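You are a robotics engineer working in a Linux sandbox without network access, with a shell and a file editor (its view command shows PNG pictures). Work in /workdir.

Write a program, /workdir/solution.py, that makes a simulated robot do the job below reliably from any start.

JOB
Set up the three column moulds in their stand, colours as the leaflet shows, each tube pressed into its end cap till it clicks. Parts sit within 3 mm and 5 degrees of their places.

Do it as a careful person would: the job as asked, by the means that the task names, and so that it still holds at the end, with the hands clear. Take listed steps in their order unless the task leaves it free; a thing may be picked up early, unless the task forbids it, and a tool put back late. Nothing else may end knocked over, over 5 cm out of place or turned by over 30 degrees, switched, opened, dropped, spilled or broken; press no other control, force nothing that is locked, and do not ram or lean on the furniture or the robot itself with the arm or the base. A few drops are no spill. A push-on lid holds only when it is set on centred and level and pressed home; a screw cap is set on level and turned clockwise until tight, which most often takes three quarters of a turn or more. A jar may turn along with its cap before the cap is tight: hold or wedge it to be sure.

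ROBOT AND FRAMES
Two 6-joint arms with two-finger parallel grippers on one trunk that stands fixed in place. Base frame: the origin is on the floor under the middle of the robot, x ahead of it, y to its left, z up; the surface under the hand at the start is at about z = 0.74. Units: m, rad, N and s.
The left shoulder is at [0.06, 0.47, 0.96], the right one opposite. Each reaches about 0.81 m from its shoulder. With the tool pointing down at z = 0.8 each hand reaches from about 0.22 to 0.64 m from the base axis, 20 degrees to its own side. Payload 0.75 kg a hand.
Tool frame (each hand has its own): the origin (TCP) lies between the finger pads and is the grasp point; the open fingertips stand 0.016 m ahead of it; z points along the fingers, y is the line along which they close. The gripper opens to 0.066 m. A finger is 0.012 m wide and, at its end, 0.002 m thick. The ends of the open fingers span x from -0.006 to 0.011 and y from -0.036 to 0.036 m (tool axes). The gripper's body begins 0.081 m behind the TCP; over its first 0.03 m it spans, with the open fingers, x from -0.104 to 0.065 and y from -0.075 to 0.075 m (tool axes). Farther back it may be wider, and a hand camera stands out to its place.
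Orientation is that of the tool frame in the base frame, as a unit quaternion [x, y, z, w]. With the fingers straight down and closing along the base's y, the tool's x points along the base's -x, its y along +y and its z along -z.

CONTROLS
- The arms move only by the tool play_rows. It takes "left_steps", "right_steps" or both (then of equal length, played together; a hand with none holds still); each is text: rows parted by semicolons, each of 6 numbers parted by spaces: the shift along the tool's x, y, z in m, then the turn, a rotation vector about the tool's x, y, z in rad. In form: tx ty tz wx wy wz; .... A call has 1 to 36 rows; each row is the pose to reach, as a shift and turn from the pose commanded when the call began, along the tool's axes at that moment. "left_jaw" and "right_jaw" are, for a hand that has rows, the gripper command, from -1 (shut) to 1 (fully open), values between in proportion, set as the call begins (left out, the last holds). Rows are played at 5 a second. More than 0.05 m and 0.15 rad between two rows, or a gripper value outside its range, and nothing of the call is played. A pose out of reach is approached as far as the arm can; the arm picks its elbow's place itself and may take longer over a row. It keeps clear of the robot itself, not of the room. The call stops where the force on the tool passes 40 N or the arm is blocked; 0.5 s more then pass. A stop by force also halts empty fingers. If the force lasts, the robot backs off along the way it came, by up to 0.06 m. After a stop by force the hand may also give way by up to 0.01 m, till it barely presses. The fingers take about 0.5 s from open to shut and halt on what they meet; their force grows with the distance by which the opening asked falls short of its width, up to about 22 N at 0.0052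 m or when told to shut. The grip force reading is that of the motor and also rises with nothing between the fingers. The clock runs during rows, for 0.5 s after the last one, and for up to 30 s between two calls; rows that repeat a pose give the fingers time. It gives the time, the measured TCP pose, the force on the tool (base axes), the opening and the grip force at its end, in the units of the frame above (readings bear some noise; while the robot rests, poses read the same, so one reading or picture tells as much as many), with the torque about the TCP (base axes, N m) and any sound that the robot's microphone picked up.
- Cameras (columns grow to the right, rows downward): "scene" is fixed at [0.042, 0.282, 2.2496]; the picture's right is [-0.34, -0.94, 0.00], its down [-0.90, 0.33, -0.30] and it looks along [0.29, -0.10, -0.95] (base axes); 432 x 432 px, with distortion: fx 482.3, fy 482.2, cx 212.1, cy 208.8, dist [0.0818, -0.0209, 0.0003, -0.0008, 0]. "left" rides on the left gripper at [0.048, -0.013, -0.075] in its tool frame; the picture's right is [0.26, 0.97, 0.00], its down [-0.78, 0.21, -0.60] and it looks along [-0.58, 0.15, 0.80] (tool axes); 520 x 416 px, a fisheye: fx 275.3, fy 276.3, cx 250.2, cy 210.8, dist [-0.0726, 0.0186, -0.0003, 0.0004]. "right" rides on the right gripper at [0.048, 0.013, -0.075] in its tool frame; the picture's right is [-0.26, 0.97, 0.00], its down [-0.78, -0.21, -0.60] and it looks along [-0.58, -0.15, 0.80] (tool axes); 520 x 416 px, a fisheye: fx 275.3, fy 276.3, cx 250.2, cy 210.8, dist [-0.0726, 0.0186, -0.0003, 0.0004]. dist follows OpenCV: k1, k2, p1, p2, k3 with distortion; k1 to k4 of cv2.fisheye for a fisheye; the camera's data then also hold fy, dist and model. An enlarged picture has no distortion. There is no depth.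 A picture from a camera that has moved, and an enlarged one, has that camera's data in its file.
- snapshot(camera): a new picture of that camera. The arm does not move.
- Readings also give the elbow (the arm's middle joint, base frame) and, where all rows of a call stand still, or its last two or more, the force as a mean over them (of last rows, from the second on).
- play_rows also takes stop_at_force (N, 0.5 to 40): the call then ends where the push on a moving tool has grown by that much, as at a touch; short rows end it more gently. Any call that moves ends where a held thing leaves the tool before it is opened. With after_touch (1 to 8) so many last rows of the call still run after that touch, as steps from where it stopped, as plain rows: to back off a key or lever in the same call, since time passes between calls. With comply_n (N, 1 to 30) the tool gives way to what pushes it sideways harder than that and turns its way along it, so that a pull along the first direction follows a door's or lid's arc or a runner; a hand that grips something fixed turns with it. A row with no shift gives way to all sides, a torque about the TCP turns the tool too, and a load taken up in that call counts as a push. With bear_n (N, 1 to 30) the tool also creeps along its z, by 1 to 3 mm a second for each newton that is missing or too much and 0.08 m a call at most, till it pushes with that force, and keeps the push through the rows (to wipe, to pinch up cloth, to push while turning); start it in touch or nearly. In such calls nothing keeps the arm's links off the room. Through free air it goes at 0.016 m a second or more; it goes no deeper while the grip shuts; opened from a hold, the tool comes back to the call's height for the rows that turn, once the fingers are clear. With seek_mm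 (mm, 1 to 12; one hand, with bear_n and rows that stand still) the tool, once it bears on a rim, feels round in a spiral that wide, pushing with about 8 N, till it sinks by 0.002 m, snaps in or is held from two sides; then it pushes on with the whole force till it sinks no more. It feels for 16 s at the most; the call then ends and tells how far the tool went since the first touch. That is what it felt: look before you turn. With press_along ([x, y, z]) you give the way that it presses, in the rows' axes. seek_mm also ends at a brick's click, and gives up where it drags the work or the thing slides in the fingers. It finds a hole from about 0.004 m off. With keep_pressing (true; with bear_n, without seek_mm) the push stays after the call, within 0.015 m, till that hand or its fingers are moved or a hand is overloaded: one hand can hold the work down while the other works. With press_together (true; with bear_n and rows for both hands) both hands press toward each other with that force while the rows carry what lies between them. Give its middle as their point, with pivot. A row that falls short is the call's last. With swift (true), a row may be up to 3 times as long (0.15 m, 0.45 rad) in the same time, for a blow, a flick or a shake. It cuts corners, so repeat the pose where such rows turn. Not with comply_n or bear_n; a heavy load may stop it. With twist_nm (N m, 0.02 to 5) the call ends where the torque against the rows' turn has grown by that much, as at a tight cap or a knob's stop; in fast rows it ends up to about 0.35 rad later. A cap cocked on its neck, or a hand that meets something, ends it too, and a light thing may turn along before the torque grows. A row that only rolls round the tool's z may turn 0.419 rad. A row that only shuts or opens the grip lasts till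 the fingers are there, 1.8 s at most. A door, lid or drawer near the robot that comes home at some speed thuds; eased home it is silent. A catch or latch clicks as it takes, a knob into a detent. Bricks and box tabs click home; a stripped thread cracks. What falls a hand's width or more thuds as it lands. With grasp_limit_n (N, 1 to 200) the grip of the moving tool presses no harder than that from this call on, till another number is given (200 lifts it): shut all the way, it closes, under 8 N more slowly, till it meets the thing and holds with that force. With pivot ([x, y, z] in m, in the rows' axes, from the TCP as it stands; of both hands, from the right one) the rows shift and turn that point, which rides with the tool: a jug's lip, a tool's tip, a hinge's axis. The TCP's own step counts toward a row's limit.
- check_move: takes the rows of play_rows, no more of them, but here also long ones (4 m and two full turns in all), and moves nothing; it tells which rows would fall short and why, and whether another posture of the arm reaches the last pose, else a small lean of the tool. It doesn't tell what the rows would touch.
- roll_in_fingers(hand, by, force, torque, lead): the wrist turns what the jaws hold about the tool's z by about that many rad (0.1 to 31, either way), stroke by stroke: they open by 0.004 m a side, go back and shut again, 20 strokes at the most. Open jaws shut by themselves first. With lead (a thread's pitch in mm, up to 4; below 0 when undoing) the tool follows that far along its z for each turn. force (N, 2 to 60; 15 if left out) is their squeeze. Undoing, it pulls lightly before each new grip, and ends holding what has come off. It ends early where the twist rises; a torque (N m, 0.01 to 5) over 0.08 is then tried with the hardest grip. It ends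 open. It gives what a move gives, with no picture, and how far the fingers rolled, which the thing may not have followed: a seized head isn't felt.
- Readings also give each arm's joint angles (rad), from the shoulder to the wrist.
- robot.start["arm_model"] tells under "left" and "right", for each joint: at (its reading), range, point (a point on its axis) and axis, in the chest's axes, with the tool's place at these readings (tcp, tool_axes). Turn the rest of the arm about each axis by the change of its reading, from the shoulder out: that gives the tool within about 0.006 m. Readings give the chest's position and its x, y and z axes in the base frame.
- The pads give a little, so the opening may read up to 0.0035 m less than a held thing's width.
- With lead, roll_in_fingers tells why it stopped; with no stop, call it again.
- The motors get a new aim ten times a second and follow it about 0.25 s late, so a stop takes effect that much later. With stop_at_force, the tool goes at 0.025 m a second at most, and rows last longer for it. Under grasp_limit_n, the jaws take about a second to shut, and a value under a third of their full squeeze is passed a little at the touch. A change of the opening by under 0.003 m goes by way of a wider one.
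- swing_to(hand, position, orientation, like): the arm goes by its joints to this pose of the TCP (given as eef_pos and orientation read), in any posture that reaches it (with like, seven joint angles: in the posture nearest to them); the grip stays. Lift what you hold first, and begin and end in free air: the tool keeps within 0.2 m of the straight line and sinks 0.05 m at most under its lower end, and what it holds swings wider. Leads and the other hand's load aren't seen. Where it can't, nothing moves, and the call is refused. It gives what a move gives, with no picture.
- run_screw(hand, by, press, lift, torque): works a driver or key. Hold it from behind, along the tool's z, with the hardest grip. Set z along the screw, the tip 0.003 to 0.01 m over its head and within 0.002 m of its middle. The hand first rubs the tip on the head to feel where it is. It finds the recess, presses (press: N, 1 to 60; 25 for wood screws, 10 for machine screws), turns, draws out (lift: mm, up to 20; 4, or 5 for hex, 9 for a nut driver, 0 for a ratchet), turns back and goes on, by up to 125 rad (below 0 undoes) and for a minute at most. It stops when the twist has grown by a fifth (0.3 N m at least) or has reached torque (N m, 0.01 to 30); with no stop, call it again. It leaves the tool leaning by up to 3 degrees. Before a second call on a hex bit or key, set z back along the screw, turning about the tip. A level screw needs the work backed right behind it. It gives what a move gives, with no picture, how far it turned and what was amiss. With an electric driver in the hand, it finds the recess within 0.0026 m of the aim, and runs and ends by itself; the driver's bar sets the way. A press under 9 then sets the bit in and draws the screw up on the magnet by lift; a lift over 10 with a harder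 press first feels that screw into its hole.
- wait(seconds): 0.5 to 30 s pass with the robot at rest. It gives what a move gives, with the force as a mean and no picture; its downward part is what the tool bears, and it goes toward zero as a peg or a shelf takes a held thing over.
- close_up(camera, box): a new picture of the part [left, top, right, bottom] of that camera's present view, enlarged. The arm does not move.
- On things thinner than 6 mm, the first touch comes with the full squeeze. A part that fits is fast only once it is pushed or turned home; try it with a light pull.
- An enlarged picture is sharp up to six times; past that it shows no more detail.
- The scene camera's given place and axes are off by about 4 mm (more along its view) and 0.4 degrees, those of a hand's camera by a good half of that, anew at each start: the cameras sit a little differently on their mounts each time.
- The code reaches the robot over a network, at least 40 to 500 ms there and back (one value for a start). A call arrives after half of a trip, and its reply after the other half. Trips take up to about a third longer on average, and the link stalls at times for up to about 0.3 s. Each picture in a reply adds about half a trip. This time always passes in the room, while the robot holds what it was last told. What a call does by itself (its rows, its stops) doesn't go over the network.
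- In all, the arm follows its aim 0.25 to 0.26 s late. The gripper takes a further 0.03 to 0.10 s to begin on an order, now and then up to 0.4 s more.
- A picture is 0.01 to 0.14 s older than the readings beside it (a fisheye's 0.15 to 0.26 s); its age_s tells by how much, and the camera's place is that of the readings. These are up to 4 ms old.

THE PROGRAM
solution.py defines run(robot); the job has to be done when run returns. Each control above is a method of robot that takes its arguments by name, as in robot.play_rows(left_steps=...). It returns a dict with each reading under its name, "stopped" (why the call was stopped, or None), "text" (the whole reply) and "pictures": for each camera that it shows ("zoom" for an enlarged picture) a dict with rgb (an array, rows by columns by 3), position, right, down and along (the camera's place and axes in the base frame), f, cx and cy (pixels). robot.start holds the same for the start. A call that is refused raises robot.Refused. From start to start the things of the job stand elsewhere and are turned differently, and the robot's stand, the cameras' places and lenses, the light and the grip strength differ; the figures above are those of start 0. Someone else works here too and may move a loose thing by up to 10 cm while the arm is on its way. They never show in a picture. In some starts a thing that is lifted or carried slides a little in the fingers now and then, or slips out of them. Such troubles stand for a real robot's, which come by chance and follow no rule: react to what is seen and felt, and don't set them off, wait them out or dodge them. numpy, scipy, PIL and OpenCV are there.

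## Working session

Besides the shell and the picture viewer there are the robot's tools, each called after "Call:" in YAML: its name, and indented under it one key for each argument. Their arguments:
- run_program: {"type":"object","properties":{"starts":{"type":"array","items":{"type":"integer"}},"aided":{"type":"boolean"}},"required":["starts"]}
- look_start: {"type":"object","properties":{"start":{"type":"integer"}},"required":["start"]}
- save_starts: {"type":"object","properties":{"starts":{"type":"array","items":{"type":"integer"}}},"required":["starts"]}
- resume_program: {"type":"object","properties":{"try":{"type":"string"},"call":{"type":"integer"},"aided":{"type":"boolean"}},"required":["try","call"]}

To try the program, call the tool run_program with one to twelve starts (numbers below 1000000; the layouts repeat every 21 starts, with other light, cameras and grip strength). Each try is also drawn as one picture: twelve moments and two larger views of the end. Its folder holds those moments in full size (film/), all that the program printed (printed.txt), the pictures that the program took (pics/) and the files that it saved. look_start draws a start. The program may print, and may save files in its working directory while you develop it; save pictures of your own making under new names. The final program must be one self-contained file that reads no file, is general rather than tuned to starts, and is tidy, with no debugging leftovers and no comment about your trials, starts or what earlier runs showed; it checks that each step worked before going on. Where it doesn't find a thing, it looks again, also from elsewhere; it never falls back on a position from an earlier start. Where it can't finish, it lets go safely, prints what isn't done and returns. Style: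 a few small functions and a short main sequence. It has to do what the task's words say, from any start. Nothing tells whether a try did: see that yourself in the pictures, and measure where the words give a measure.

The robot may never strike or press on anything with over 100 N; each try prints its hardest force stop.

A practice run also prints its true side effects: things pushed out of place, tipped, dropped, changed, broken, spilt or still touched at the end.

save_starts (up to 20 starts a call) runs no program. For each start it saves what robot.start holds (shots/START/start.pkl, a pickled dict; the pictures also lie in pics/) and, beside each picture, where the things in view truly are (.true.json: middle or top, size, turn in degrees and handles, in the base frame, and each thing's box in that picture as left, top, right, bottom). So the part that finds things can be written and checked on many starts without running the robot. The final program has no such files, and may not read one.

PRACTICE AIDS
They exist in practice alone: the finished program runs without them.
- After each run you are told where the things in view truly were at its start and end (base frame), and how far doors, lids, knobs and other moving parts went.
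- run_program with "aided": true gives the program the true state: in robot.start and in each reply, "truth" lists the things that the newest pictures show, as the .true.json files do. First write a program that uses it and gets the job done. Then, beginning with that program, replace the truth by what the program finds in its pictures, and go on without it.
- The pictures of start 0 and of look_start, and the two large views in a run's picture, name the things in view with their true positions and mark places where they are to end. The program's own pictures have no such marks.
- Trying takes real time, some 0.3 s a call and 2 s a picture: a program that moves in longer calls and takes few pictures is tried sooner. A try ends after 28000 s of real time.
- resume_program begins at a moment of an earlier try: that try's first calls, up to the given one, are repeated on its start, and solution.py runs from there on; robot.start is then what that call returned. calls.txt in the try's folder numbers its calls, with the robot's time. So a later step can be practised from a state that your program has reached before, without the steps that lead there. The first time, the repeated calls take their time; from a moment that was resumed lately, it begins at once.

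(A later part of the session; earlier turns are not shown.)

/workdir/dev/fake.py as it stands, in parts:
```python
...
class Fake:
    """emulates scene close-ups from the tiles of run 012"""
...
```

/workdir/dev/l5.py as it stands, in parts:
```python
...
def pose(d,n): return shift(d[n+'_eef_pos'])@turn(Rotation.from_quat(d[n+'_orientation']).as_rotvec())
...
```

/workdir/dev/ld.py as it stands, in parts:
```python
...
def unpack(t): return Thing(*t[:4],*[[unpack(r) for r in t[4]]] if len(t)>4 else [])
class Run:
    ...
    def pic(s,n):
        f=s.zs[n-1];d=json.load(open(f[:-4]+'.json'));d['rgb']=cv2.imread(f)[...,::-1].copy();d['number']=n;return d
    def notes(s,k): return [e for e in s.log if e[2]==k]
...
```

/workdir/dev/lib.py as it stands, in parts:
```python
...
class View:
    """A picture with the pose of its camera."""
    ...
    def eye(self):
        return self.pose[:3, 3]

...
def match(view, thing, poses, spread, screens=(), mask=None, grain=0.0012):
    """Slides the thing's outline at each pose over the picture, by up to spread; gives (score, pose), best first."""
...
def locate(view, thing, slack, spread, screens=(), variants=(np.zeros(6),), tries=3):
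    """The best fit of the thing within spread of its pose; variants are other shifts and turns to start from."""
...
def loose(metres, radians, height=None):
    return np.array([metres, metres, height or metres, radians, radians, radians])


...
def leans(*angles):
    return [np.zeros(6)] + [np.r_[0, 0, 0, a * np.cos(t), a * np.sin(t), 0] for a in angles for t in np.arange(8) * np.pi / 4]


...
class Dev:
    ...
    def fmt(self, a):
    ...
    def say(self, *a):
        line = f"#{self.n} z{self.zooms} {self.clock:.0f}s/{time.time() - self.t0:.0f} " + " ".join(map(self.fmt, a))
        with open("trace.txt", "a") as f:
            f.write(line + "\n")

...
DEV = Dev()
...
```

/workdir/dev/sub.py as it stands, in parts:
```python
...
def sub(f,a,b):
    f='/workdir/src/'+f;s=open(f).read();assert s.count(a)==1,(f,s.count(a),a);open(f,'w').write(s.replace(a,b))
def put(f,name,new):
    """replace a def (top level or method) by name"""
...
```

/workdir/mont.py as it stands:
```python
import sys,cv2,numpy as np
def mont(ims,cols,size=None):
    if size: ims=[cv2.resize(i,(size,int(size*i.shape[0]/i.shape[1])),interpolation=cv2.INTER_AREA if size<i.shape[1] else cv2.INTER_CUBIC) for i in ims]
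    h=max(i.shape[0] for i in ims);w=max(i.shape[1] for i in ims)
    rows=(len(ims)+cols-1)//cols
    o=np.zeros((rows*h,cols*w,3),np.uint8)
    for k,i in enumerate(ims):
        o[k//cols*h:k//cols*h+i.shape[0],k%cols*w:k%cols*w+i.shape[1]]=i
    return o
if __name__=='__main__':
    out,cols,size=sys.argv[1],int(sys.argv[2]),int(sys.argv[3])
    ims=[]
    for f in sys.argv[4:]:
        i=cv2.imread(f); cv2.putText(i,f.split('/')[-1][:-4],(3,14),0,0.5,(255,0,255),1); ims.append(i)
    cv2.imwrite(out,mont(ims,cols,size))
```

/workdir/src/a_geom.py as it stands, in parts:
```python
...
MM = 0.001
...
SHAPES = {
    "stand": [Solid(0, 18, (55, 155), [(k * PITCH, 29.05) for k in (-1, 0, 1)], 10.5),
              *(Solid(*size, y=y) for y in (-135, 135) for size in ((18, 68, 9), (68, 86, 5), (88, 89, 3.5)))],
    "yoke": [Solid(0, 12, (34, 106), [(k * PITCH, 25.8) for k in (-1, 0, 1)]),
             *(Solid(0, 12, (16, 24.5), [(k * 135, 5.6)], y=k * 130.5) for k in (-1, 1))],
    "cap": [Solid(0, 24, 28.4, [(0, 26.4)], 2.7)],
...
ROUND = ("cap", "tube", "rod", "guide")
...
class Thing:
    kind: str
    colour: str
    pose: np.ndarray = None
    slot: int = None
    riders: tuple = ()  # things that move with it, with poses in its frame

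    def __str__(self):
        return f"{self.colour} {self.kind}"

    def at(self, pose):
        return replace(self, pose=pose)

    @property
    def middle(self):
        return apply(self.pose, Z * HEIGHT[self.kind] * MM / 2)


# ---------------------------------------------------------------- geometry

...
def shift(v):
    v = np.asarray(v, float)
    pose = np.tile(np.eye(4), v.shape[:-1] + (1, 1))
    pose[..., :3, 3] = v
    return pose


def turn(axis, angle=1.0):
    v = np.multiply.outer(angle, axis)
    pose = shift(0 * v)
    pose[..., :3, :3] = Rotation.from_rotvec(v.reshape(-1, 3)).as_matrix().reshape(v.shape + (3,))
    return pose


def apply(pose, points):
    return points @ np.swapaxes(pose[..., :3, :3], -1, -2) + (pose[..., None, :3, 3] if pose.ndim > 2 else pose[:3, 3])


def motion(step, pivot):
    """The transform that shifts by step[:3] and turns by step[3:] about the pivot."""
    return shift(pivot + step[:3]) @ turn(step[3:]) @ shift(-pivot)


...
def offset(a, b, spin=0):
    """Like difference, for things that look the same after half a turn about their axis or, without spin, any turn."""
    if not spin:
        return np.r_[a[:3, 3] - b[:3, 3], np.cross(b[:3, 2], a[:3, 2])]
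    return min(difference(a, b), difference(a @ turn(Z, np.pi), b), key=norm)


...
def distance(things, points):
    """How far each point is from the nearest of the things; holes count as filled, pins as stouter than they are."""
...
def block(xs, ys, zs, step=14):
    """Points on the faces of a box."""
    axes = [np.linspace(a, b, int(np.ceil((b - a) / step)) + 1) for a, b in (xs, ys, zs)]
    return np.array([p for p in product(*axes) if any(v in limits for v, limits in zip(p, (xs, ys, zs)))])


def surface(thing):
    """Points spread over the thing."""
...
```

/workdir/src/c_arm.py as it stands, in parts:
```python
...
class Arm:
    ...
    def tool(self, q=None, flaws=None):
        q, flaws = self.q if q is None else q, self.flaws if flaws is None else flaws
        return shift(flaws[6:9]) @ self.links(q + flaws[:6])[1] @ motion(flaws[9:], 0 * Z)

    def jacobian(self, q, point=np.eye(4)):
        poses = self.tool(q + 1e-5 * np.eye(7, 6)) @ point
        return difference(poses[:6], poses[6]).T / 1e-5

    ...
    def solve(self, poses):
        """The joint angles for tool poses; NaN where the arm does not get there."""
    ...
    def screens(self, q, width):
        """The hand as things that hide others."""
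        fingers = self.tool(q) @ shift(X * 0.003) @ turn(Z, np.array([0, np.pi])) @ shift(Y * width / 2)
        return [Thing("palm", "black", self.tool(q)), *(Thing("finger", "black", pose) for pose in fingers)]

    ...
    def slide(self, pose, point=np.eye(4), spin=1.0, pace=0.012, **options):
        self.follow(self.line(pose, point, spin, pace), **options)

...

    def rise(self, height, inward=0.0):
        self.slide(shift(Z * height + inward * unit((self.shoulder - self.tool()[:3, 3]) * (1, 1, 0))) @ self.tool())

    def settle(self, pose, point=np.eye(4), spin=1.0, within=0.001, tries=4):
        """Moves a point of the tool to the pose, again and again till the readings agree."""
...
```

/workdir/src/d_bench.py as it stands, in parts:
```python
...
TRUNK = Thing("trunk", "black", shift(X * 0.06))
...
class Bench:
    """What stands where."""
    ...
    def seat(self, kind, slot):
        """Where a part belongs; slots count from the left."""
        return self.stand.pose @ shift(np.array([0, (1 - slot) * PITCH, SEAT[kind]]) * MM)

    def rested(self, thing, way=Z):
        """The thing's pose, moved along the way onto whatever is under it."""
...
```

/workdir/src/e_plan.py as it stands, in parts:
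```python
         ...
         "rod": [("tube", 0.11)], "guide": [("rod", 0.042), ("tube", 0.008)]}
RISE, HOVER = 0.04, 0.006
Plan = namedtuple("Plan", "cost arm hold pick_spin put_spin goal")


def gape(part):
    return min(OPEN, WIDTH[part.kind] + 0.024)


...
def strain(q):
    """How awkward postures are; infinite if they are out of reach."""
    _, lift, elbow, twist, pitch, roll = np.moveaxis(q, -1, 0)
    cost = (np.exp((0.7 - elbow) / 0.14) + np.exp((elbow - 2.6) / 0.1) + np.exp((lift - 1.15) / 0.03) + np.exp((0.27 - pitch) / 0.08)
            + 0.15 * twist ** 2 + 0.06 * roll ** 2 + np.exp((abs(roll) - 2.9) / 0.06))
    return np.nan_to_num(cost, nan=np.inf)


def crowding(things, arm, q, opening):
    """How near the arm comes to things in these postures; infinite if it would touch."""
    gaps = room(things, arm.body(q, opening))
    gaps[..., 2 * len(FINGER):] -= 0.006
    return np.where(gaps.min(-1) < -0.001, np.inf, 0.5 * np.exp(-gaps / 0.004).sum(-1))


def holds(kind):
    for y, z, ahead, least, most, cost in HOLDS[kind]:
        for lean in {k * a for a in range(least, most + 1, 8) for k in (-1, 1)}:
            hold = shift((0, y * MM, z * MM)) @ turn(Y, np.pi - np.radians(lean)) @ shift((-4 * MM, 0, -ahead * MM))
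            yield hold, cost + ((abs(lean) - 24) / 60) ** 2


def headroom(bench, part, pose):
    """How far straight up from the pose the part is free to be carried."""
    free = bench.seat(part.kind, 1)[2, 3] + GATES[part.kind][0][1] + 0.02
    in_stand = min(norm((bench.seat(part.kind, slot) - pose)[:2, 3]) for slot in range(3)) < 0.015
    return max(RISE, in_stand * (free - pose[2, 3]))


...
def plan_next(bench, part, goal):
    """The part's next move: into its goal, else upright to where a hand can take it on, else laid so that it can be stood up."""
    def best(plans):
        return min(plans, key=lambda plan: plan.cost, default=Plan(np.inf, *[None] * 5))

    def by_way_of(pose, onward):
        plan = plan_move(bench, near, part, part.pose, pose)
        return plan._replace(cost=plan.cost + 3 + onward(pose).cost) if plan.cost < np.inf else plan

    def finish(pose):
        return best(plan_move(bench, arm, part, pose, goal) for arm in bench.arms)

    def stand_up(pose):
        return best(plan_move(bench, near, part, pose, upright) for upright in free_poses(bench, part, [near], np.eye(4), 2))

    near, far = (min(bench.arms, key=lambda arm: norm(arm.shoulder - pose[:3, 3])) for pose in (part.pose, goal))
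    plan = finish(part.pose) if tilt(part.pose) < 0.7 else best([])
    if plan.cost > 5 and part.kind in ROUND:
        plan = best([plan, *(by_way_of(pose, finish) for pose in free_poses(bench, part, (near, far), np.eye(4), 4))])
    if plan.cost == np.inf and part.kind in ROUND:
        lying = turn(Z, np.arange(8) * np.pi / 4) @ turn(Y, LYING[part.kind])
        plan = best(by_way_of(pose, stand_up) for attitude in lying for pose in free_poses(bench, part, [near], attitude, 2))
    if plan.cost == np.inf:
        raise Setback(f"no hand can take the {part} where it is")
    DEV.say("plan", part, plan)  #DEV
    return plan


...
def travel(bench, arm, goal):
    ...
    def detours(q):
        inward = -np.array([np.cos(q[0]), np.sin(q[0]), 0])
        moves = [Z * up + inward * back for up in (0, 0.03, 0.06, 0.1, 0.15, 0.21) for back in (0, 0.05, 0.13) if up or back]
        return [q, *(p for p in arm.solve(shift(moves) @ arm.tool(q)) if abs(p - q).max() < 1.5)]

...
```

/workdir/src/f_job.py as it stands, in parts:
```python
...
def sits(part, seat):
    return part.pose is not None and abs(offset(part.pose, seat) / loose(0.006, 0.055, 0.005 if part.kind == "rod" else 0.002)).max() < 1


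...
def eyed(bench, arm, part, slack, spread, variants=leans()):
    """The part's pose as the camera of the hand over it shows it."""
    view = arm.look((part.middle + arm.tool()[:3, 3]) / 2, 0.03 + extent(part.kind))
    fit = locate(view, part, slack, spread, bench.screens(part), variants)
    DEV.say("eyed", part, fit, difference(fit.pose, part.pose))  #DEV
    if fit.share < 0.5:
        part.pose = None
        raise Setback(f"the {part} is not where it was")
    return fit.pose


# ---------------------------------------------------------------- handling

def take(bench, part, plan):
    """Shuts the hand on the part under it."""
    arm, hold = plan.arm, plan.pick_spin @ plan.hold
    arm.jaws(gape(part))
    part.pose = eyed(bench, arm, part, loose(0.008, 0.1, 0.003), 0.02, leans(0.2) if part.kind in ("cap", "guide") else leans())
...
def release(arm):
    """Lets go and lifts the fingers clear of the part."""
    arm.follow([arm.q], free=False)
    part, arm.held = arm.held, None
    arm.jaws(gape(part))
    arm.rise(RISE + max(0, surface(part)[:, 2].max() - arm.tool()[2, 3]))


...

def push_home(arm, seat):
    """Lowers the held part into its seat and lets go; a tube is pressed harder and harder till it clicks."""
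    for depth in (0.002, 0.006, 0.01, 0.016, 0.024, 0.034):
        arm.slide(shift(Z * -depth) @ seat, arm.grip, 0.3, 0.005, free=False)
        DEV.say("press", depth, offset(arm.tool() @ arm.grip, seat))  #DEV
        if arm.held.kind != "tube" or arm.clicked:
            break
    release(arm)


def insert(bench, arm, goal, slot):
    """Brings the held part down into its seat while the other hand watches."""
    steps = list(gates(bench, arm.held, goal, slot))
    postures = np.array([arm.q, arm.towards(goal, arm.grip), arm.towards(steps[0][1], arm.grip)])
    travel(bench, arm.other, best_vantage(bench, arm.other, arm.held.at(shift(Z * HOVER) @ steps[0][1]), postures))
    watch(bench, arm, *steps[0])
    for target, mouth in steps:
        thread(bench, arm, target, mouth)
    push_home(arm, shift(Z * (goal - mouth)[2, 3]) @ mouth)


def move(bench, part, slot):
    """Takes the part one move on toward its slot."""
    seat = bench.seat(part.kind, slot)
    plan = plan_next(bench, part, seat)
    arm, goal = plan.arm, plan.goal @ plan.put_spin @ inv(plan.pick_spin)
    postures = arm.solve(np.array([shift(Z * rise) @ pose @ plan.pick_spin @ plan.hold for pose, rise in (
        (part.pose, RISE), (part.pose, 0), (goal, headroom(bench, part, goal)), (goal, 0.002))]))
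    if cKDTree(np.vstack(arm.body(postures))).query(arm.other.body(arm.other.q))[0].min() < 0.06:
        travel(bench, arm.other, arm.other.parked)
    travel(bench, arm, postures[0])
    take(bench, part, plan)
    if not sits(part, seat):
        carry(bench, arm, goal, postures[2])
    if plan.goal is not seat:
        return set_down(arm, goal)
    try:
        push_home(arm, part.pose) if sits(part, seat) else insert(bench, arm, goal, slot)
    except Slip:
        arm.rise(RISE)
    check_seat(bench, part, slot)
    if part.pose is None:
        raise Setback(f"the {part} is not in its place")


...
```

```bash
cd /workdir/dev && cat p3.py p1.py && cat sub.py && cat s1.py && cat ../tr.sh
```

```text
from fake import *
n=61
f=Fake.__new__(Fake);f.start=pickle.load(open(f'/workdir/runs/012_start{n}/start.pkl','rb'));b=Bench(f)
b.camera,ps=pickle.load(open(f'/tmp/w/survey{n}.pkl','rb'))
for t,p in zip((b.stand,b.board,b.leaflet,*b.parts),ps): t.pose=p
part=min((p for p in b.parts if p.kind=='cap'),key=lambda p:p.middle[1]);goal=b.seat('cap',2)
print('direct',DEV.fmt(goal),plan_move(b,b.arms[0],part,part.pose,goal).cost)
for pose in free_poses(b,part,b.arms,np.eye(4),8):
    p,q=plan_move(b,b.arms[0],part,part.pose,pose),plan_move(b,b.arms[1],part,pose,goal)
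    print(DEV.fmt(pose),*[DEV.fmt(x)[:28] if x.cost<np.inf else 'inf' for x in (p,q)])
from fake import *
for n in map(int,sys.argv[1:]):
    f=Fake.__new__(Fake);f.start=pickle.load(open(f'/workdir/runs/012_start{n}/start.pkl','rb'));b=Bench(f)
    b.camera,ps=pickle.load(open(f'/tmp/w/survey{n}.pkl','rb'))
    for t,p in zip((b.stand,b.board,b.leaflet,*b.parts),ps): t.pose=p
    o=f'{n}:';t0=time.time()
    for kind in SEAT:
        for slot in ((1,) if kind=='yoke' else (2,1,0) if kind in('cap','tube') else (0,1,2)):
            part=min((p for p in b.parts if p.kind==kind and p.slot is None and (p.colour not in PAINTS or p.colour==PAINTS[slot])),key=lambda p:norm(p.middle-b.stand.middle))
            o+=f' {kind}{slot}'
            for k in range(4):
                seat=b.seat(kind,slot)
                try: plan=plan_next(b,part,seat)
                except Setback as e: o+=' FAIL';break
                z=plan.hold[:3,2];o+=f'[{plan.arm.name[0]}{plan.cost:.1f} h{plan.hold[2,3]*1000:.0f} {np.degrees(np.arctan2(z[0],-z[2])):.0f}]'
                if plan.goal is seat:
                    top=headroom(b,part,seat);postures = plan.arm.solve(np.array([shift(Z * rise) @ pose @ plan.hold for pose, rises in ((part.pose @ plan.pick_spin, (RISE, 0)), (plan.goal @ plan.put_spin, (top, 0.002, top - 0.018))) for rise in rises]))
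                    p0=part.pose;part.pose=None;w=plan.arm.other;q=best_vantage(b,w,part.at(shift(Z*(top-.014))@seat),postures[2:]);part.pose=p0
                    e=(w.tool(q)@w.mount)[:3,3]-seat[:3,3]-Z*top;o+="NOVIEW"*(q is w.parked)
                    break
                part.pose=plan.goal
            part.pose,part.slot=seat,slot
    print(o,'%.0fs'%(time.time()-t0))
import re
def sub(f,a,b):
    f='/workdir/src/'+f;s=open(f).read();assert s.count(a)==1,(f,s.count(a),a);open(f,'w').write(s.replace(a,b))
def put(f,name,new):
    """replace a def (top level or method) by name"""
    f='/workdir/src/'+f;L=open(f).read().split('\n')
    i=[k for k,l in enumerate(L) if re.match(r'\s*def '+name+r'\(',l)];assert len(i)==1,(f,name,i);i=i[0]
    ind=len(L[i])-len(L[i].lstrip());j=i+1
    while j<len(L) and (not L[j].strip() or len(L[j])-len(L[j].lstrip())>ind): j+=1
    if new:
        while not L[j-1].strip(): j-=1
    open(f,'w').write('\n'.join(L[:i]+(new.strip('\n').split('\n') if new else [])+L[j:]))
"""s1.py RUN : summary per start"""
import sys,glob,re,collections
for d in sorted(glob.glob(f'/workdir/runs/{sys.argv[1]}*')):
    L=open(d+'/trace.txt').read().split('\n')
    m=collections.Counter(' '.join(l.split()[-2:]) for l in L if ' MISSED' in l)
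    print(d.split('/')[-1],[l for l in L if ' END' in l][0][:22] if any(' END' in l for l in L) else 'NOEND','missed',dict(m))
    for l in L:
        if re.search(r'SETBACK|GIVEUP|Traceback|Error|missing \w',l) or 'heard' in l and 'snap' not in l: print('    ',l[:150])
#!/bin/bash
# tr.sh run [grep -v pattern] : trace without survey
grep -v "inspect\|FOUND\|${2:-travel}" /workdir/runs/$1/trace.txt | cut -c1-${3:-190}
```

```bash
cd /workdir/dev && export OMP_NUM_THREADS=1 && cat > p4.py <<'E'
from fake import *
n=61
f=Fake.__new__(Fake);f.start=pickle.load(open(f'/workdir/runs/012_start{n}/start.pkl','rb'));b=Bench(f)
b.camera,ps=pickle.load(open(f'/tmp/w/survey{n}.pkl','rb'))
for t,p in zip((b.stand,b.board,b.leaflet,*b.parts),ps): t.pose=p
for t in b.things(): print(t,DEV.fmt(t.pose))
part=min((p for p in b.parts if p.kind=='cap'),key=lambda p:p.middle[1]);goal=b.seat('cap',2)
arm=b.arms[1]
things=b.things(part)
spins = turn(Z, np.arange(0, 2 * np.pi, np.pi / 18))
for arm in b.arms:
  for hold,cost in holds('cap'):
    poses=shift(np.outer((0,.5,1),Z*headroom(b,part,goal)))[:,None]@shift(Z*.002)@goal@spins
    q=arm.solve(poses@hold);c=strain(q).max(0)
    z=hold[:3,2]
    if c.min()<np.inf:
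        cr=c.copy();cr[c<np.inf]+=crowding(things,arm,q[:,c<np.inf],gape(part)).max(0)
        print(arm.name,'lean %.0f'%np.degrees(np.arctan2(z[0],-z[2])),c.min().round(1),cr.min().round(1),q[0,cr.argmin()].round(2))
E
python3 p4.py; python3 p3.py
```

```text
wooden stand (606.1 19.3 749.0 t0.0)
green board (536.1 19.3 749.0 t0.0)
white leaflet (822.3 103.6 879.0 t58.9)
wooden yoke (451.2 19.4 759.0 t0.0)
orange cap (451.2 320.3 749.0 t0.0)
white tube (596.6 234.6 749.0 t0.2)
orange cap (451.2 234.3 749.0 t0.0)
white tube (573.6 394.7 749.0 t0.2)
orange cap (451.6 519.4 740.0 t0.0)
white tube (604.9 481.6 740.0 t0.1)
purple guide (427.2 -245.9 749.0 t0.1)
teal guide (365.6 -368.3 742.8 t9.9)
yellow guide (549.3 -299.9 749.0 t0.1)
purple rod (763.5 -446.2 740.0 t0.1)
teal rod (655.4 -197.9 749.0 t0.1)
yellow rod (534.4 -400.1 749.0 t0.1)
right lean -32 1.1 inf [nan nan nan nan nan nan]
right lean 32 0.7 inf [nan nan nan nan nan nan]
right lean 40 0.2 6.2 [ 0.8  1.2  0.7 -0.6  0.9  1.1]
right lean -56 0.5 inf [nan nan nan nan nan nan]
right lean -48 0.5 inf [nan nan nan nan nan nan]
right lean 48 0.4 3.1 [ 0.8  1.1  0.8 -0.9  0.8  1.4]
right lean -40 0.6 5.0 [ 0.8  1.1  0.7 -0.7  0.8 -2. ]
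right lean 56 0.6 3.4 [ 0.8  1.1  0.9 -1.2  0.7  1.6]
direct (606.1 -52.7 759.2 t0.0) inf
(418.1 -170.7 749.0 t0.0) plan[8.4 left h27 lean48 goa plan[4.7 right h27 lean48 go
(418.1 229.3 749.0 t0.0) plan[0.5 left h26 lean-16 go inf
(516.5 -190.7 749.0 t0.0) inf plan[4.5 right h27 lean48 go
(496.8 229.3 749.0 t0.0) plan[0.6 left h27 lean8 goal inf
(555.8 -210.7 749.0 t0.0) inf plan[4.2 right h27 lean48 go
(477.1 -170.7 749.0 t0.0) inf plan[4.3 right h27 lean48 go
(516.5 -230.7 749.0 t0.0) inf plan[4.4 right h27 lean48 go
(516.4 189.3 749.0 t0.0) plan[0.6 left h27 lean8 goal inf
```

```bash
cd /workdir/dev && cat ld.py && grep -h " eyed" ../runs/018_*/trace.txt | awk '{for(i=1;i<=NF;i++) if($i ~ /^s0|^s1/) print $6, substr($i,2)}' | sort | awk '{a[$1]=a[$1]" "$2} END{for(k in a) print k, a[k]}'
```

```text
"""helpers to load a run"""
import sys,glob,json;sys.path.insert(0,'/workdir/dev');sys.path.insert(0,'/workdir')
from lib import *
from mont import mont
np.set_printoptions(precision=1,suppress=True,linewidth=200)
def unpack(t): return Thing(*t[:4],*[[unpack(r) for r in t[4]]] if len(t)>4 else [])
class Run:
    def __init__(s,name):
        s.dir=sorted(glob.glob(f'/workdir/runs/{name}*'))[0];s.log=pickle.load(open(s.dir+'/log.pkl','rb'));s.zs=sorted(glob.glob(s.dir+'/pics/*_zoom.png'),key=lambda f:int(f.split('/')[-1].split('_')[0]))
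    def pic(s,n):
        f=s.zs[n-1];d=json.load(open(f[:-4]+'.json'));d['rgb']=cv2.imread(f)[...,::-1].copy();d['number']=n;return d
    def notes(s,k): return [e for e in s.log if e[2]==k]
    def draw(s,e,scale=1):
        _,_,_,n,vp,t,fit,scr=e;v=View(s.pic(n),vp);im=cv2.resize(v.rgb[...,::-1],None,fx=scale,fy=scale,interpolation=cv2.INTER_CUBIC)
        for pose,c in((t[2],(0,0,255)),(fit[0],(0,255,0))):
            for p in v.outline(unpack(t).at(pose),[unpack(x) for x in scr])[1]: cv2.circle(im,tuple((((p+.5)*scale-.5)*16).astype(int)),10,c,-1,cv2.LINE_AA,4)
        cv2.putText(im,f'z{n} {t[0]} {fit[1]:.2f}',(3,14),0,.5,(255,0,255),1);return im
if __name__=='__main__':
    r=Run(sys.argv[1]);cols,size=int(sys.argv[2]),int(sys.argv[3]);ims=[]
    for a in sys.argv[4:]:
        n,_,k=a.partition(':');n=int(n);es=[e for e in r.notes('fit') if e[3]==n and e[5][0].startswith(k)] if k!='raw' else []
        if es: ims.append(r.draw(es[-1],max(1,size/520)))
        else:
            im=r.pic(n)['rgb'][...,::-1].copy();cv2.putText(im,f'z{n}',(3,14),0,.5,(255,0,255),1);ims.append(im)
    cv2.imwrite('/tmp/m.png',mont(ims,cols,size))
yoke  0.89 0.91 0.92 0.92 0.92 0.92 0.92 0.92 0.93 0.93 0.93 0.93 0.94 0.94 0.95 0.95 0.96 0.96
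rod  0.07 0.07 0.54 0.63 0.67 0.67 0.67 0.68 0.69 0.69 0.69 0.70 0.70 0.71 0.71 0.72 0.73 0.73 0.74 0.75 0.75 0.76 0.76 0.76 0.76 0.76 0.76 0.76 0.77 0.77 0.77 0.77 0.77 0.77 0.78 0.78 0.78 0.78 0.78 0.78 0.78 0.78 0.78 0.79 0.79 0.79 0.79 0.79 0.79 0.79 0.79 0.79 0.80 0.80 0.80 0.80 0.80 0.80 0.80 0.80 0.81 0.81 0.81 0.81 0.81 0.81 0.82 0.82 0.82 0.82 0.82 0.83 0.83 0.83 0.83 0.83 0.83 0.84 0.85 0.86
guide  0.71 0.72 0.72 0.72 0.72 0.72 0.72 0.72 0.73 0.73 0.74 0.74 0.74 0.74 0.74 0.74 0.74 0.74 0.74 0.74 0.74 0.75 0.75 0.75 0.75 0.75 0.76 0.76 0.76 0.76 0.76 0.76 0.76 0.76 0.76 0.76 0.76 0.77 0.77 0.77 0.77 0.77 0.77 0.77 0.77 0.78 0.78 0.78 0.78 0.78 0.78 0.78 0.79 0.79 0.79 0.79 0.79 0.79 0.79 0.79 0.79 0.79 0.79 0.79 0.80 0.80 0.80 0.80 0.81 0.81 0.81 0.81 0.82 0.82 0.82 0.83 0.83 0.83 0.84 0.84 0.85 0.88
cap  0.14 0.51 0.59 0.62 0.66 0.69 0.71 0.74 0.74 0.76 0.77 0.80 0.80 0.81 0.82 0.83 0.83 0.83 0.83 0.83 0.83 0.83 0.84 0.84 0.84 0.84 0.84 0.85 0.85 0.85 0.85 0.86 0.86 0.86 0.86 0.87 0.87 0.87 0.88 0.88 0.88 0.88 0.88 0.88 0.89 0.89 0.89 0.89 0.89 0.89 0.90 0.91 0.92 0.93 0.95
tube  0.61 0.62 0.80 0.82 0.86 0.87 0.88 0.89 0.90 0.90 0.90 0.90 0.90 0.91 0.91 0.91 0.91 0.92 0.92 0.92 0.92 0.92 0.92 0.92 0.92 0.93 0.93 0.93 0.93 0.93 0.93 0.93 0.93 0.93 0.93 0.93 0.93 0.94 0.94 0.94 0.94 0.94 0.94 0.94 0.94 0.95 0.95 0.95 0.95 0.95 0.95 0.95 0.95 0.95 0.95 0.95 0.95 0.96 0.96 0.97
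```

```bash
cd /workdir/dev && export OMP_NUM_THREADS=1 && cat > e1.py <<'E'
from ld import *
import re
for d in sorted(glob.glob('/workdir/runs/018_*')):
    r=Run(d.split('/')[-1]);prev=None
    for l in open(d+'/trace.txt'):
        m=re.match(r'#\d+ z(\d+) \S+ eyed (\w+) (\w+) .* s([\d.]+) n',l)
        if not m: continue
        n=int(m[1]);first=prev!=n-1;prev=n
        if not(m[3] in('cap','tube') and .2<float(m[4])<.8 or m[3]=='rod' and .2<float(m[4])<.68): continue
        e=[e for e in r.notes('fit') if e[3]==n][-1];v=View(r.pic(n),e[4]);part=unpack(e[5]);scr=[unpack(x) for x in e[7]]
        slack,spread,var=(loose(0.008,.1,.003),.02,leans(.2) if part.kind=='cap' else leans()) if first else (loose(.003,.03),.004,leans())
        t0=time.time()
        fs=[locate(v,part.at(shift(Z*z)@part.pose),slack,spread,scr,var) for z in (0,-.005,.005)]
        print(d[-2:],n,part.kind,first,*[DEV.fmt(f) for f in fs],'%.1f'%(time.time()-t0))
E
python3 e1.py
```

```text
64 58 cap True fit[(396.0 291.6 745.6 t2.6) s0.74 n122] fit[(395.9 291.6 745.5 t2.6) s0.74 n120] fit[(396.8 294.2 750.4 t5.7) s0.73 n118] 0.8
64 59 cap False fit[(396.4 291.5 746.2 t3.3) s0.69 n99] fit[(396.4 292.1 741.7 t3.1) s0.71 n104] fit[(397.6 292.1 749.4 t1.6) s0.84 n138] 0.4
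65 46 cap True fit[(343.0 424.3 744.1 t4.0) s0.59 n74] fit[(343.0 424.9 742.7 t3.8) s0.58 n74] fit[(343.5 422.4 748.4 t3.5) s0.78 n131] 1.0
65 47 cap False fit[(343.0 424.1 744.1 t3.1) s0.66 n88] fit[(343.3 424.5 743.0 t3.2) s0.52 n52] fit[(342.8 422.6 747.7 t2.2) s0.84 n138] 0.4
68 32 cap True fit[(393.2 182.7 750.1 t2.1) s0.76 n126] fit[(398.5 184.3 744.5 t10.4) s0.62 n86] fit[(392.6 182.9 750.7 t3.9) s0.75 n122] 1.0
70 52 cap True fit[(480.0 516.7 748.9 t15.4) s0.62 n84] fit[(476.9 514.5 746.3 t16.3) s0.89 n163] fit[(479.6 516.4 749.1 t15.6) s0.62 n84] 0.8
70 53 cap False fit[(479.8 515.8 747.7 t16.9) s0.51 n49] fit[(478.3 515.8 744.7 t13.5) s0.60 n72] fit[(479.5 514.6 751.2 t17.3) s0.43 n26] 0.4
70 115 rod False fit[(392.4 -333.4 744.7 t1.2) s0.67 n124] fit[(392.6 -333.5 744.2 t1.3) s0.67 n122] fit[(391.9 -333.4 746.0 t1.9) s0.64 n112] 0.5
78 213 cap True fit[(285.7 296.1 749.6 t3.4) s0.74 n121] fit[(285.7 296.1 748.2 t8.2) s0.52 n55] fit[(285.7 295.5 749.9 t2.7) s0.75 n124] 1.0
78 322 tube True fit[(533.5 475.5 763.9 t88.4) s0.62 n66] fit[(535.4 475.8 762.3 t87.6) s0.71 n92] fit[(533.7 475.6 763.9 t88.3) s0.59 n60] 0.4
78 323 tube False fit[(533.2 476.0 764.3 t88.4) s0.61 n56] fit[(534.1 475.8 761.6 t89.6) s0.49 n33] fit[(535.1 476.1 764.5 t88.8) s0.77 n92] 0.4
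78 419 rod True fit[(444.6 147.6 763.5 t2.4) s0.75 n44] fit[(443.4 148.5 760.2 t0.9) s0.75 n42] fit[(442.3 149.1 770.9 t0.6) s0.64 n34] 0.3
78 433 rod True fit[(184.2 -166.2 737.1 t0.2) s0.54 n59] fit[(184.0 -165.9 734.0 t0.5) s0.61 n79] fit[(184.3 -166.3 737.9 t0.1) s0.52 n53] 0.4
78 434 rod False fit[(183.4 -164.4 738.0 t1.1) s0.63 n109] fit[(183.6 -164.8 737.0 t0.7) s0.61 n103] fit[(183.3 -164.1 738.8 t1.4) s0.63 n108] 0.5
82 32 cap True fit[(447.4 233.7 749.4 t2.8) s0.71 n112] fit[(449.1 232.8 744.0 t3.5) s0.60 n74] fit[(448.5 235.5 750.1 t6.0) s0.68 n103] 1.0
82 33 cap False fit[(448.3 232.5 748.9 t2.6) s0.77 n116] fit[(449.1 232.6 745.5 t3.2) s0.61 n76] fit[(446.3 233.0 752.9 t5.4) s0.53 n54] 0.4
82 210 rod True fit[(606.6 -51.9 761.9 t0.8) s0.67 n32] fit[(605.7 -52.3 761.3 t1.6) s0.70 n36] fit[(607.3 -51.5 764.1 t0.4) s0.66 n32] 0.4
```

```bash
cd /workdir/dev && cat s2.py; ls ../runs/018_start64 ../runs/018_start64/film; tail -30 ../runs/018_start64/printed.txt | cut -c1-400; du -sh ../runs; df -h /workdir | tail -1
```

```text
from ld import *
for d in sorted(glob.glob(f'/workdir/runs/{sys.argv[1]}*')):
    r=Run(d.split('/')[-1]);last=None;o=d[-8:]
    tr={int(l.split()[0][1:]):l for l in open(d+'/trace.txt') if ' plan ' in l}
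    for e in r.notes('call'):
        for t in e[5].get('truth',[]):
            if t['name'].endswith('stand'):
                c=(round(t['centre'][0]*1000),round(t['centre'][1]*1000),t.get('yaw',t.get('turn')))
                if c!=last:
                    k=max([k for k in tr if k<=e[0]],default=None);o+=f" #{e[0]}{k and tr[k].split()[5]}{c}";last=c;T=t
    print(o)
print(T)
../runs/018_start64:
calls.txt
film
film.png
log.pkl
pics
printed.txt
solution.py
start.pkl
trace.txt

../runs/018_start64/film:
00_0s.png
01_42s.png
02_98s.png
03_165s.png
04_273s.png
05_392s.png
06_610s.png
07_843s.png
08_1059s.png
09_1244s.png
10_1534s.png
11_1771s.png
Trying again: the teal rod is not where it was.
Trying again: the teal rod is not where it was.
1.6G	../runs
/dev/vda        252G  3.1G   79G   4% /
```

```bash
cd /workdir/dev && export OMP_NUM_THREADS=1 && cat > s4.py <<'E'
"""final offsets of parts relative to the stand, from truth"""
from ld import *
for d in sorted(glob.glob(f'/workdir/runs/{sys.argv[1]}*')):
    r=Run(d.split('/')[-1]);last={}
    for e in r.notes('call'):
        for t in e[5].get('truth',[]): last[t['name']+str(t.get('id',''))]=t
    if '-v' in sys.argv: print(last.keys());print(r.notes('call')[-3][5].get('truth'));break
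    for e in r.notes('call')[::-1]:
        T=e[5].get('truth',[])
        if len(T)>10: break
    s=[t for t in T if t['name'].endswith('stand')][0];c=np.array(s['centre'])*1000;o=d[-7:]
    for k in ('cap','yoke','tube','rod','guide'):
        o+=' '+k
        for t in sorted((t for t in T if t['name'].endswith(k)),key=lambda t:-t['centre'][1]):
            p=np.array(t['centre'])*1000-c;p[1]-=72*round(p[1]/72);o+='(%d %d %d t%s)'%(round(p[0]),round(p[1]),round(t['centre'][2]*1000)%100,t['tilt'])
    print(o)
E
python3 s4.py 018
```

```text
Traceback (most recent call last):
  File "/workdir/dev/s4.py", line 11, in <module>
    s=[t for t in T if t['name'].endswith('stand')][0];c=np.array(s['centre'])*1000;o=d[-7:]
      ~~~~~~~~~~~~~~~~~~~~~~~~~~~~~~~~~~~~~~~~~~~~~^^^
IndexError: list index out of range
```

```bash
cd /workdir/dev && export OMP_NUM_THREADS=1 && python3 s4.py 018 -v | cut -c1-1500
```

```text
dict_keys(['yoke', 'end cap', 'pull-through rod', 'rod guide', 'mould tube', 'column mould board', 'column stand', 'leaflet', 'slat'])
[{'name': 'yoke', 'centre': [0.552, 0.069, 0.823], 'size': [0.31, 0.068, 0.012], 'yaw': -90.0, 'tilt': 0, 'foot_top_z': [0.817, 0.829]}, {'name': 'end cap', 'centre': [0.553, -0.002, 0.771], 'size': [0.057, 0.057, 0.024], 'yaw': -37.0, 'tilt': 0, 'foot_top_z': [0.759, 0.783]}, {'name': 'pull-through rod', 'centre': [0.551, 0.141, 0.838], 'size': [0.042, 0.042, 0.15], 'yaw': 31.0, 'tilt': 0, 'foot_top_z': [0.763, 0.913]}, {'name': 'rod guide', 'centre': [0.552, 0.141, 0.876], 'size': [0.055, 0.055, 0.021], 'yaw': -35.0, 'tilt': 0, 'foot_top_z': [0.865, 0.886]}, {'name': 'end cap', 'centre': [0.552, 0.069, 0.771], 'size': [0.057, 0.057, 0.024], 'yaw': 160.0, 'tilt': 0, 'foot_top_z': [0.759, 0.783]}, {'name': 'pull-through rod', 'centre':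 [0.552, 0.069, 0.838], 'size': [0.042, 0.042, 0.15], 'yaw': 94.0, 'tilt': 0, 'foot_top_z': [0.763, 0.913]}, {'name': 'rod guide', 'centre': [0.553, 0.07, 0.876], 'size': [0.055, 0.055, 0.021], 'yaw': 85.0, 'tilt': 0, 'foot_top_z': [0.865, 0.886]}, {'name': 'end cap', 'centre': [0.552, 0.141, 0.771], 'size': [0.057, 0.057, 0.024], 'yaw': -157.0, 'tilt': 0, 'foot_top_z': [0.759, 0.783]}, {'name': 'pull-through rod', 'centre': [0.552, -0.002, 0.838], 'size': [0.042, 0.042, 0.15], 'yaw': -24.0, 'tilt': 0, 'foot_top_z': [0.763, 0.913]}, {'name': 'rod guide', 'centre': [0.553, -0.002, 0.876], 'size': [0.055, 0.055, 0.021], 'yaw': 45.0, 'tilt': 0, 'foot_top_z': [0.865, 0.886]}, {'name': 'mould tube', 'centre': [0.553, -0.002, 0.818], 'size': [0.055, 0
```

```bash
cd /workdir/dev && export OMP_NUM_THREADS=1 && cat > s4.py <<'E'
"""final offsets of parts relative to the stand, from truth"""
from ld import *
for d in sorted(glob.glob(f'/workdir/runs/{sys.argv[1]}*')):
    r=Run(d.split('/')[-1]);last={};s0=None
    for e in r.notes('call'):
        for t in e[5].get('truth',[]):
            if t['name'].endswith('stand'): s=t;s0=s0 or t
            elif s0:
                p=(np.array(t['centre'])-s0['centre'])*1000;k=round(p[1]/72)
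                if abs(p[0])<8 and abs(k)<2 and abs(p[1]-72*k)<8: last[t['name'].split()[-1],-k]=t
    c=np.array(s['centre'])*1000;o=d[-7:]+' stand moved %s'%(c-np.array(s0['centre'])*1000)[:2]
    for k in ('cap','yoke','tube','rod','guide'):
        o+=' '+k
        for j in (-1,0,1):
            if (k,j) not in last: continue
            t=last[k,j];p=np.array(t['centre'])*1000-c;p[1]+=72*j;o+='(%d %d %d t%s)'%(round(p[0]),round(p[1]),round(t['centre'][2]*1000)%100,t['tilt'])
    print(o)
E
python3 s4.py 018
```

```text
start64 stand moved [0. 0.] cap(0 -1 71 t0)(0 -1 71 t0)(1 0 71 t0) yoke(0 -1 23 t0) tube(0 -1 18 t0)(0 -1 18 t0)(1 0 18 t0) rod(-1 -1 38 t0)(0 -1 38 t0)(0 0 38 t0) guide(0 -1 76 t0)(1 0 76 t0)(1 0 76 t0)
start65 stand moved [0. 0.] cap(0 0 71 t0)(0 0 71 t0)(1 1 71 t0) yoke(0 0 23 t0) tube(0 0 18 t0)(0 0 18 t0)(1 1 18 t0) rod(0 0 38 t0)(0 1 38 t0)(1 2 38 t0) guide(0 -1 76 t0)(1 0 76 t0)(1 1 76 t0)
start68 stand moved [1. 0.] cap(0 1 71 t0)(-1 0 71 t0)(1 1 71 t0) yoke(0 0 23 t0) tube(0 1 18 t0)(-1 0 18 t0)(1 1 18 t0) rod(0 1 38 t0)(-2 1 38 t0)(1 2 38 t0) guide(1 1 76 t0)(-1 1 76 t0)(0 2 76 t0)
start70 stand moved [0. 0.] cap(0 1 71 t0)(1 0 71 t0)(1 0 71 t0) yoke(1 0 23 t0) tube(0 1 18 t0)(1 0 18 t0)(1 0 18 t0) rod(0 1 38 t0)(2 -1 38 t0)(2 0 38 t0) guide(1 0 76 t0)(1 -1 76 t0)(2 1 76 t0)
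start73 stand moved [0. 0.] cap(1 0 71 t0)(1 0 71 t0)(2 1 71 t0) yoke(1 0 23 t0) tube(1 0 18 t0)(1 0 18 t0)(2 1 18 t0) rod(1 -1 38 t0)(2 -1 38 t0)(3 1 38 t0) guide(2 -1 76 t0)(2 -1 76 t0)(2 2 76 t0)
start76 stand moved [0. 0.] cap(1 -1 71 t0)(1 -1 71 t0)(0 0 71 t0) yoke(0 -1 23 t0) tube(1 -1 18 t0)(1 -1 18 t0)(0 0 18 t0) rod(1 -1 38 t0)(1 -2 38 t0)(0 1 38 t0) guide(1 0 76 t0)(2 -1 76 t0)(1 0 76 t0)
start78 stand moved [ 1. -1.] cap(0 1 71 t0)(-1 0 71 t0)(1 2 71 t0) yoke(0 1 23 t0) tube(0 1 18 t0)(-1 0 18 t0)(1 2 18 t0) rod(-1 1 38 t0)(0 1 38 t0)(1 2 38 t0) guide(0 1 76 t0)(0 1 76 t0)(1 2 76 t0)
start82 stand moved [ 1. -1.] cap(-1 0 71 t0)(1 0 71 t0)(1 1 71 t0) yoke(0 0 23 t0) tube(-1 0 18 t0)(1 0 18 t0)(1 1 18 t0) rod(-1 0 38 t0)(1 -1 38 t0)(0 1 38 t0) guide(-2 1 76 t0)(1 0 76 t0)(1 1 76 t0)
```

```bash
cd /workdir/dev && export OMP_NUM_THREADS=1 && cat > /tmp/e.py <<'E'
import sys;sys.path.insert(0,'/workdir/dev')
from sub import *
sub('f_job.py',"""    fit = locate(view, part, slack, spread, bench.screens(part), variants)
""","""    guesses = [part.at(shift(Z * z) @ part.pose) for z in (0, -0.005, 0.005)]
    fit = max((locate(view, guess, slack, spread, bench.screens(part), variants) for guess in guesses), key=lambda fit: fit.count)
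""")
put('f_job.py','push_home','''
def push_home(arm, seat):
    """Lowers the held part into its seat and lets go; a tube is pressed harder and harder till it clicks."""
    for depth in (0.002, 0.006, 0.01, 0.016, 0.024, 0.034):
        arm.slide(shift((SKID * arm.inward - Z) * depth) @ seat, arm.grip, 0.3, 0.005, free=False)
        DEV.say("press", depth, offset(arm.tool() @ arm.grip, seat))  #DEV
        if arm.held.kind != "tube" or arm.clicked:
            break
    release(arm)
''')
sub('f_job.py',"""    push_home(arm, shift(Z * (goal - mouth)[2, 3]) @ mouth)
""","")
sub('f_job.py','''"""Brings the held part down into its seat while the other hand watches."""''','''"""Brings the held part down through all that it has to pass while the other hand watches."""''')
sub('f_job.py',"""        push_home(arm, part.pose) if sits(part, seat) else insert(bench, arm, goal, slot)
""","""        if not sits(part, seat):
            insert(bench, arm, goal, slot)
        push_home(arm, motion(offset(seat, part.pose), part.pose[:3, 3]) @ part.pose)
""")
sub('f_job.py',"""# ---------------------------------------------------------------- handling

""","""# ---------------------------------------------------------------- handling

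SKID = 0.4  # the soft arm pushes outward by this share of how far it presses down


""")
put('c_arm.py','rise','''
    def rise(self, height, inward=0.0):
        self.slide(shift(Z * height + self.inward * inward) @ self.tool())
''')
sub('c_arm.py',"""    def jacobian(self, q, point=np.eye(4)):
""","""    @property
    def inward(self):
        return -apply(turn(Z, self.q[0]), X)

    def jacobian(self, q, point=np.eye(4)):
""")
sub('e_plan.py',"""        inward = -np.array([np.cos(q[0]), np.sin(q[0]), 0])
""","""        inward = -apply(turn(Z, q[0]), X)
""")
put('e_plan.py','free_poses','''
def free_poses(bench, part, arms, attitude, count, strip=ON_BOARD):
    """A few empty and level places for the part in that attitude, handy for the arms."""
    spots = apply(bench.board.pose, block(strip, (-390, 390), (0, 0), 20) * MM)
    centred = shift(-part.at(attitude).middle * (1, 1, 0)) @ attitude
    ground = spots[:, None] + surface(part.at(centred))[::2] * (1, 1, 0)
    on_board = (abs(apply(inv(bench.board.pose), ground)[..., :2]) / MM < SHAPES["board"][0].size).all(2)
    battens = Thing("battens", "wooden", bench.board.pose @ shift((-0.085, 0, 0)))
    space = distance([TRUNK, battens, *bench.things(part, bench.board)], ground + Z * 0.004).min(1)
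    cost = np.max([abs(norm((spots - arm.shoulder)[:, :2], axis=1) - 0.45) for arm in arms], axis=0) + 0.2 * np.exp(-space / 0.02)
    chosen = []
    for k in np.argsort(cost):
        if len(set(on_board[k])) == 1 and space[k] > 0.01 and all(norm(spots[k] - spot) > 0.04 for spot in chosen):
            chosen.append(spots[k])
    return [bench.rested(part.at(shift(spot) @ centred)) for spot in chosen[:count]]
''')
sub('e_plan.py',"""    if plan.cost > 5 and part.kind in ROUND:
        plan = best([plan, *(by_way_of(pose, finish) for pose in free_poses(bench, part, (near, far), np.eye(4), 4))])
""","""    for bearable, strip in ((5, ON_BOARD), (12, BEFORE_BOARD)):
        if plan.cost > bearable and part.kind in ROUND:
            plan = best([plan, *(by_way_of(pose, finish) for pose in free_poses(bench, part, (near, far), np.eye(4), 4, strip))])
""")
sub('e_plan.py',"""RISE, HOVER = 0.04, 0.006
""","""RISE, HOVER = 0.04, 0.006
ON_BOARD, BEFORE_BOARD = (-118, 118), (-183, -183)  # where parts may be set down between two moves, in mm from the board's middle
""")
E
python3 /tmp/e.py && cd .. && python3 build.py dev && cd dev && (python3 p1.py 43 44 45 46 47 49 > /tmp/p1a.txt & python3 p1.py 52 55 56 57 60 61 > /tmp/p1b.txt; wait; cat /tmp/p1a.txt /tmp/p1b.txt)
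```

```text
1356 lines
43: cap2[l2.4 h28 32] cap1[l2.1 h28 24] cap0[l2.3 h25 -24] yoke1[l0.7 h17 24] tube2[l0.7 h108 40] tube1[l0.3 h108 32] tube0[l3.9 h108 48][l0.2 h108 24] rod0[r3.4 h138 32][l0.3 h138 32] rod1[r16.6 h41 136][r8.2 h53 64][l0.5 h138 40] rod2[r1.1 h138 48] guide0[r5.0 h26 16][l1.2 h26 24] guide1[r5.7 h26 8][l1.9 h26 32] guide2[r1.7 h20 -48] 49s
44: cap2[l2.0 h25 -24] cap1[l1.9 h26 -16] cap0[l1.6 h26 -16] yoke1[l0.6 h16 8] tube2[l0.2 h108 24] tube1[l0.1 h108 16] tube0[l3.9 h108 48][l0.1 h108 16] rod0[r3.3 h137 24][l0.2 h137 24] rod1[r2.2 h130 -64] rod2[r1.1 h138 48] guide0[l1.2 h26 24] guide1[r4.9 h24 -16][l1.3 h26 16] guide2[r2.0 h26 48] 17s
45: cap2[l3.8 h27 48] cap1[l2.2 h28 32] cap0[l3.5 h24 -32] yoke1[l1.1 h17 40] tube2[l1.2 h108 56] tube1[l0.6 h108 40] tube0[l4.0 h103 -40][l0.4 h108 32] rod0[r2.1 h129 -72] rod1[r1.1 h138 48] rod2[r0.8 h132 -48] guide0[r5.1 h26 16][l1.3 h26 32] guide1[r2.7 h21 -40] guide2[r1.4 h21 -40] 14s
46: cap2[l3.4 h28 40] cap1[l2.2 h28 32] cap0[l3.3 h24 -32] yoke1[l1.0 h17 32] tube2[l1.0 h108 48] tube1[l0.5 h108 40] tube0[l4.2 h108 48][l0.3 h108 24] rod0[r2.4 h129 -72] rod1[r1.2 h130 -64] rod2[r0.8 h138 40] guide0[r5.1 h26 16][l1.3 h26 32] guide1[r3.5 h26 48] guide2[r1.5 h21 -40] 13s
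47: cap2[l7.4 h26 -16][r3.8 h27 48] cap1[l2.6 h28 40] cap0[l4.0 h27 48] yoke1[r0.9 h17 32] tube2[l2.2 h101 -64] tube1[l0.8 h108 48] tube0[l0.5 h108 40] rod0[r1.3 h131 -56] rod1[r0.8 h138 40] rod2[r0.6 h138 32] guide0[r3.7 h26 48] guide1[r2.0 h21 -40] guide2[r1.6 h26 24] 12s
49: cap2[l4.2 h27 48] cap1[l2.4 h28 32] cap0[l3.7 h24 -32] yoke1[l1.1 h17 40] tube2[l1.4 h108 56] tube1[l0.7 h108 40] tube0[l0.3 h108 32] rod0[r3.6 h137 24][l0.5 h138 40] rod1[l1.0 h138 48] rod2[r1.5 h138 56] guide0[r5.2 h26 8][l1.4 h26 32] guide1[r7.1 h26 16][l3.3 h26 48] guide2[r2.2 h26 48] 12s
52: cap2[l4.0 h27 48] cap1[l2.3 h28 32] cap0[l3.5 h28 32] yoke1[l1.1 h17 40] tube2[l1.3 h108 56] tube1[l0.7 h108 40] tube0[l0.3 h108 32] rod0[r3.5 h137 24][l0.4 h138 40] rod1[l3.5 h137 64] rod2[r1.6 h138 56] guide0[r5.2 h26 8][l1.4 h26 32] guide1[r6.8 h23 -24][l3.1 h26 48] guide2[r2.4 h26 48] 13s
55: cap2[l2.1 h24 -32] cap1[l2.0 h28 16] cap0[l1.8 h26 -16] yoke1[l0.6 h17 16] tube2[l0.4 h108 32] tube1[l0.2 h108 24] tube0[l0.1 h108 24] rod0[l0.4 h138 32] rod1[r7.7 h107 -64][l0.4 h138 32] rod2[r1.5 h138 56] guide0[l1.4 h26 24] guide1[r5.2 h26 8][l1.4 h26 24] guide2[r1.9 h26 48] 16s
56: cap2[l2.2 h28 32] cap1[l2.0 h28 24] cap0[l2.1 h26 -16] yoke1[l0.7 h17 24] tube2[l0.6 h108 40] tube1[l0.3 h108 32] tube0[l0.2 h108 24] rod0[r3.5 h137 24][l0.3 h138 32] rod1[r1.7 h130 -64] rod2[r10.8 h52 72][r1.0 h138 48] guide0[r5.0 h26 8][l1.2 h26 24] guide1[r5.5 h24 -16][l1.7 h26 24] guide2[r1.6 h26 40] 21s
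57: cap2[l2.0 h25 -24] cap1[l1.9 h25 -24] cap0[l1.7 h26 -16] yoke1[l0.6 h16 8] tube2[l0.3 h108 24] tube1[l0.1 h108 16] tube0[l6.5 h88 88][l0.1 h108 16] rod0[r1.7 h130 -64] rod1[r1.0 h131 -56] rod2[l0.5 h138 40] guide0[r4.9 h26 16][l1.2 h26 16] guide1[r2.0 h21 -40] guide2[r1.6 h22 -32] 19s
60: cap2[l2.4 h28 32] cap1[l2.0 h28 24] cap0[l2.3 h25 -24] yoke1[l0.7 h17 24] tube2[l0.7 h108 40] tube1[l0.3 h108 32] tube0[l0.2 h108 24] rod0[r3.3 h137 24][l0.3 h138 32] rod1[r1.8 h130 -64] rod2[r1.0 h138 48] guide0[r5.0 h23 -24][l1.2 h26 24] guide1[r5.4 h26 16][l1.8 h26 32] guide2[r1.9 h26 40] 17s
61: cap2[l7.6 h27 8][r4.0 h27 48] cap1[l2.9 h28 40] cap0[l4.1 h27 48] yoke1[l1.6 h16 48] tube2[l2.3 h101 -64] tube1[l1.0 h108 48] tube0[l0.6 h108 40] rod0[r4.5 h138 48][l0.8 h138 48] rod1[r2.1 h130 -64] rod2[r1.1 h138 48] guide0[r5.3 h26 8][l1.5 h26 40] guide1[r8.4 h23 -24][l4.7 h26 48] guide2[r2.0 h26 48] 18s
```

```bash
cd /workdir && python3 - <<'E'
import cv2,glob
from mont import mont
fs=sorted(glob.glob('runs/018_start82/pics/*_zoom.png'),key=lambda f:int(f.split('/')[-1].split('_')[0]))
ims=[cv2.imread(fs[1])]
for s in (73,70):
    fs=sorted(glob.glob(f'runs/018_start{s}/pics/*_zoom.png'),key=lambda f:int(f.split('/')[-1].split('_')[0]));ims.append(cv2.imread(fs[1]))
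cv2.imwrite('/tmp/m.png',mont(ims,3,432))
E
```

```text
(no output)
```

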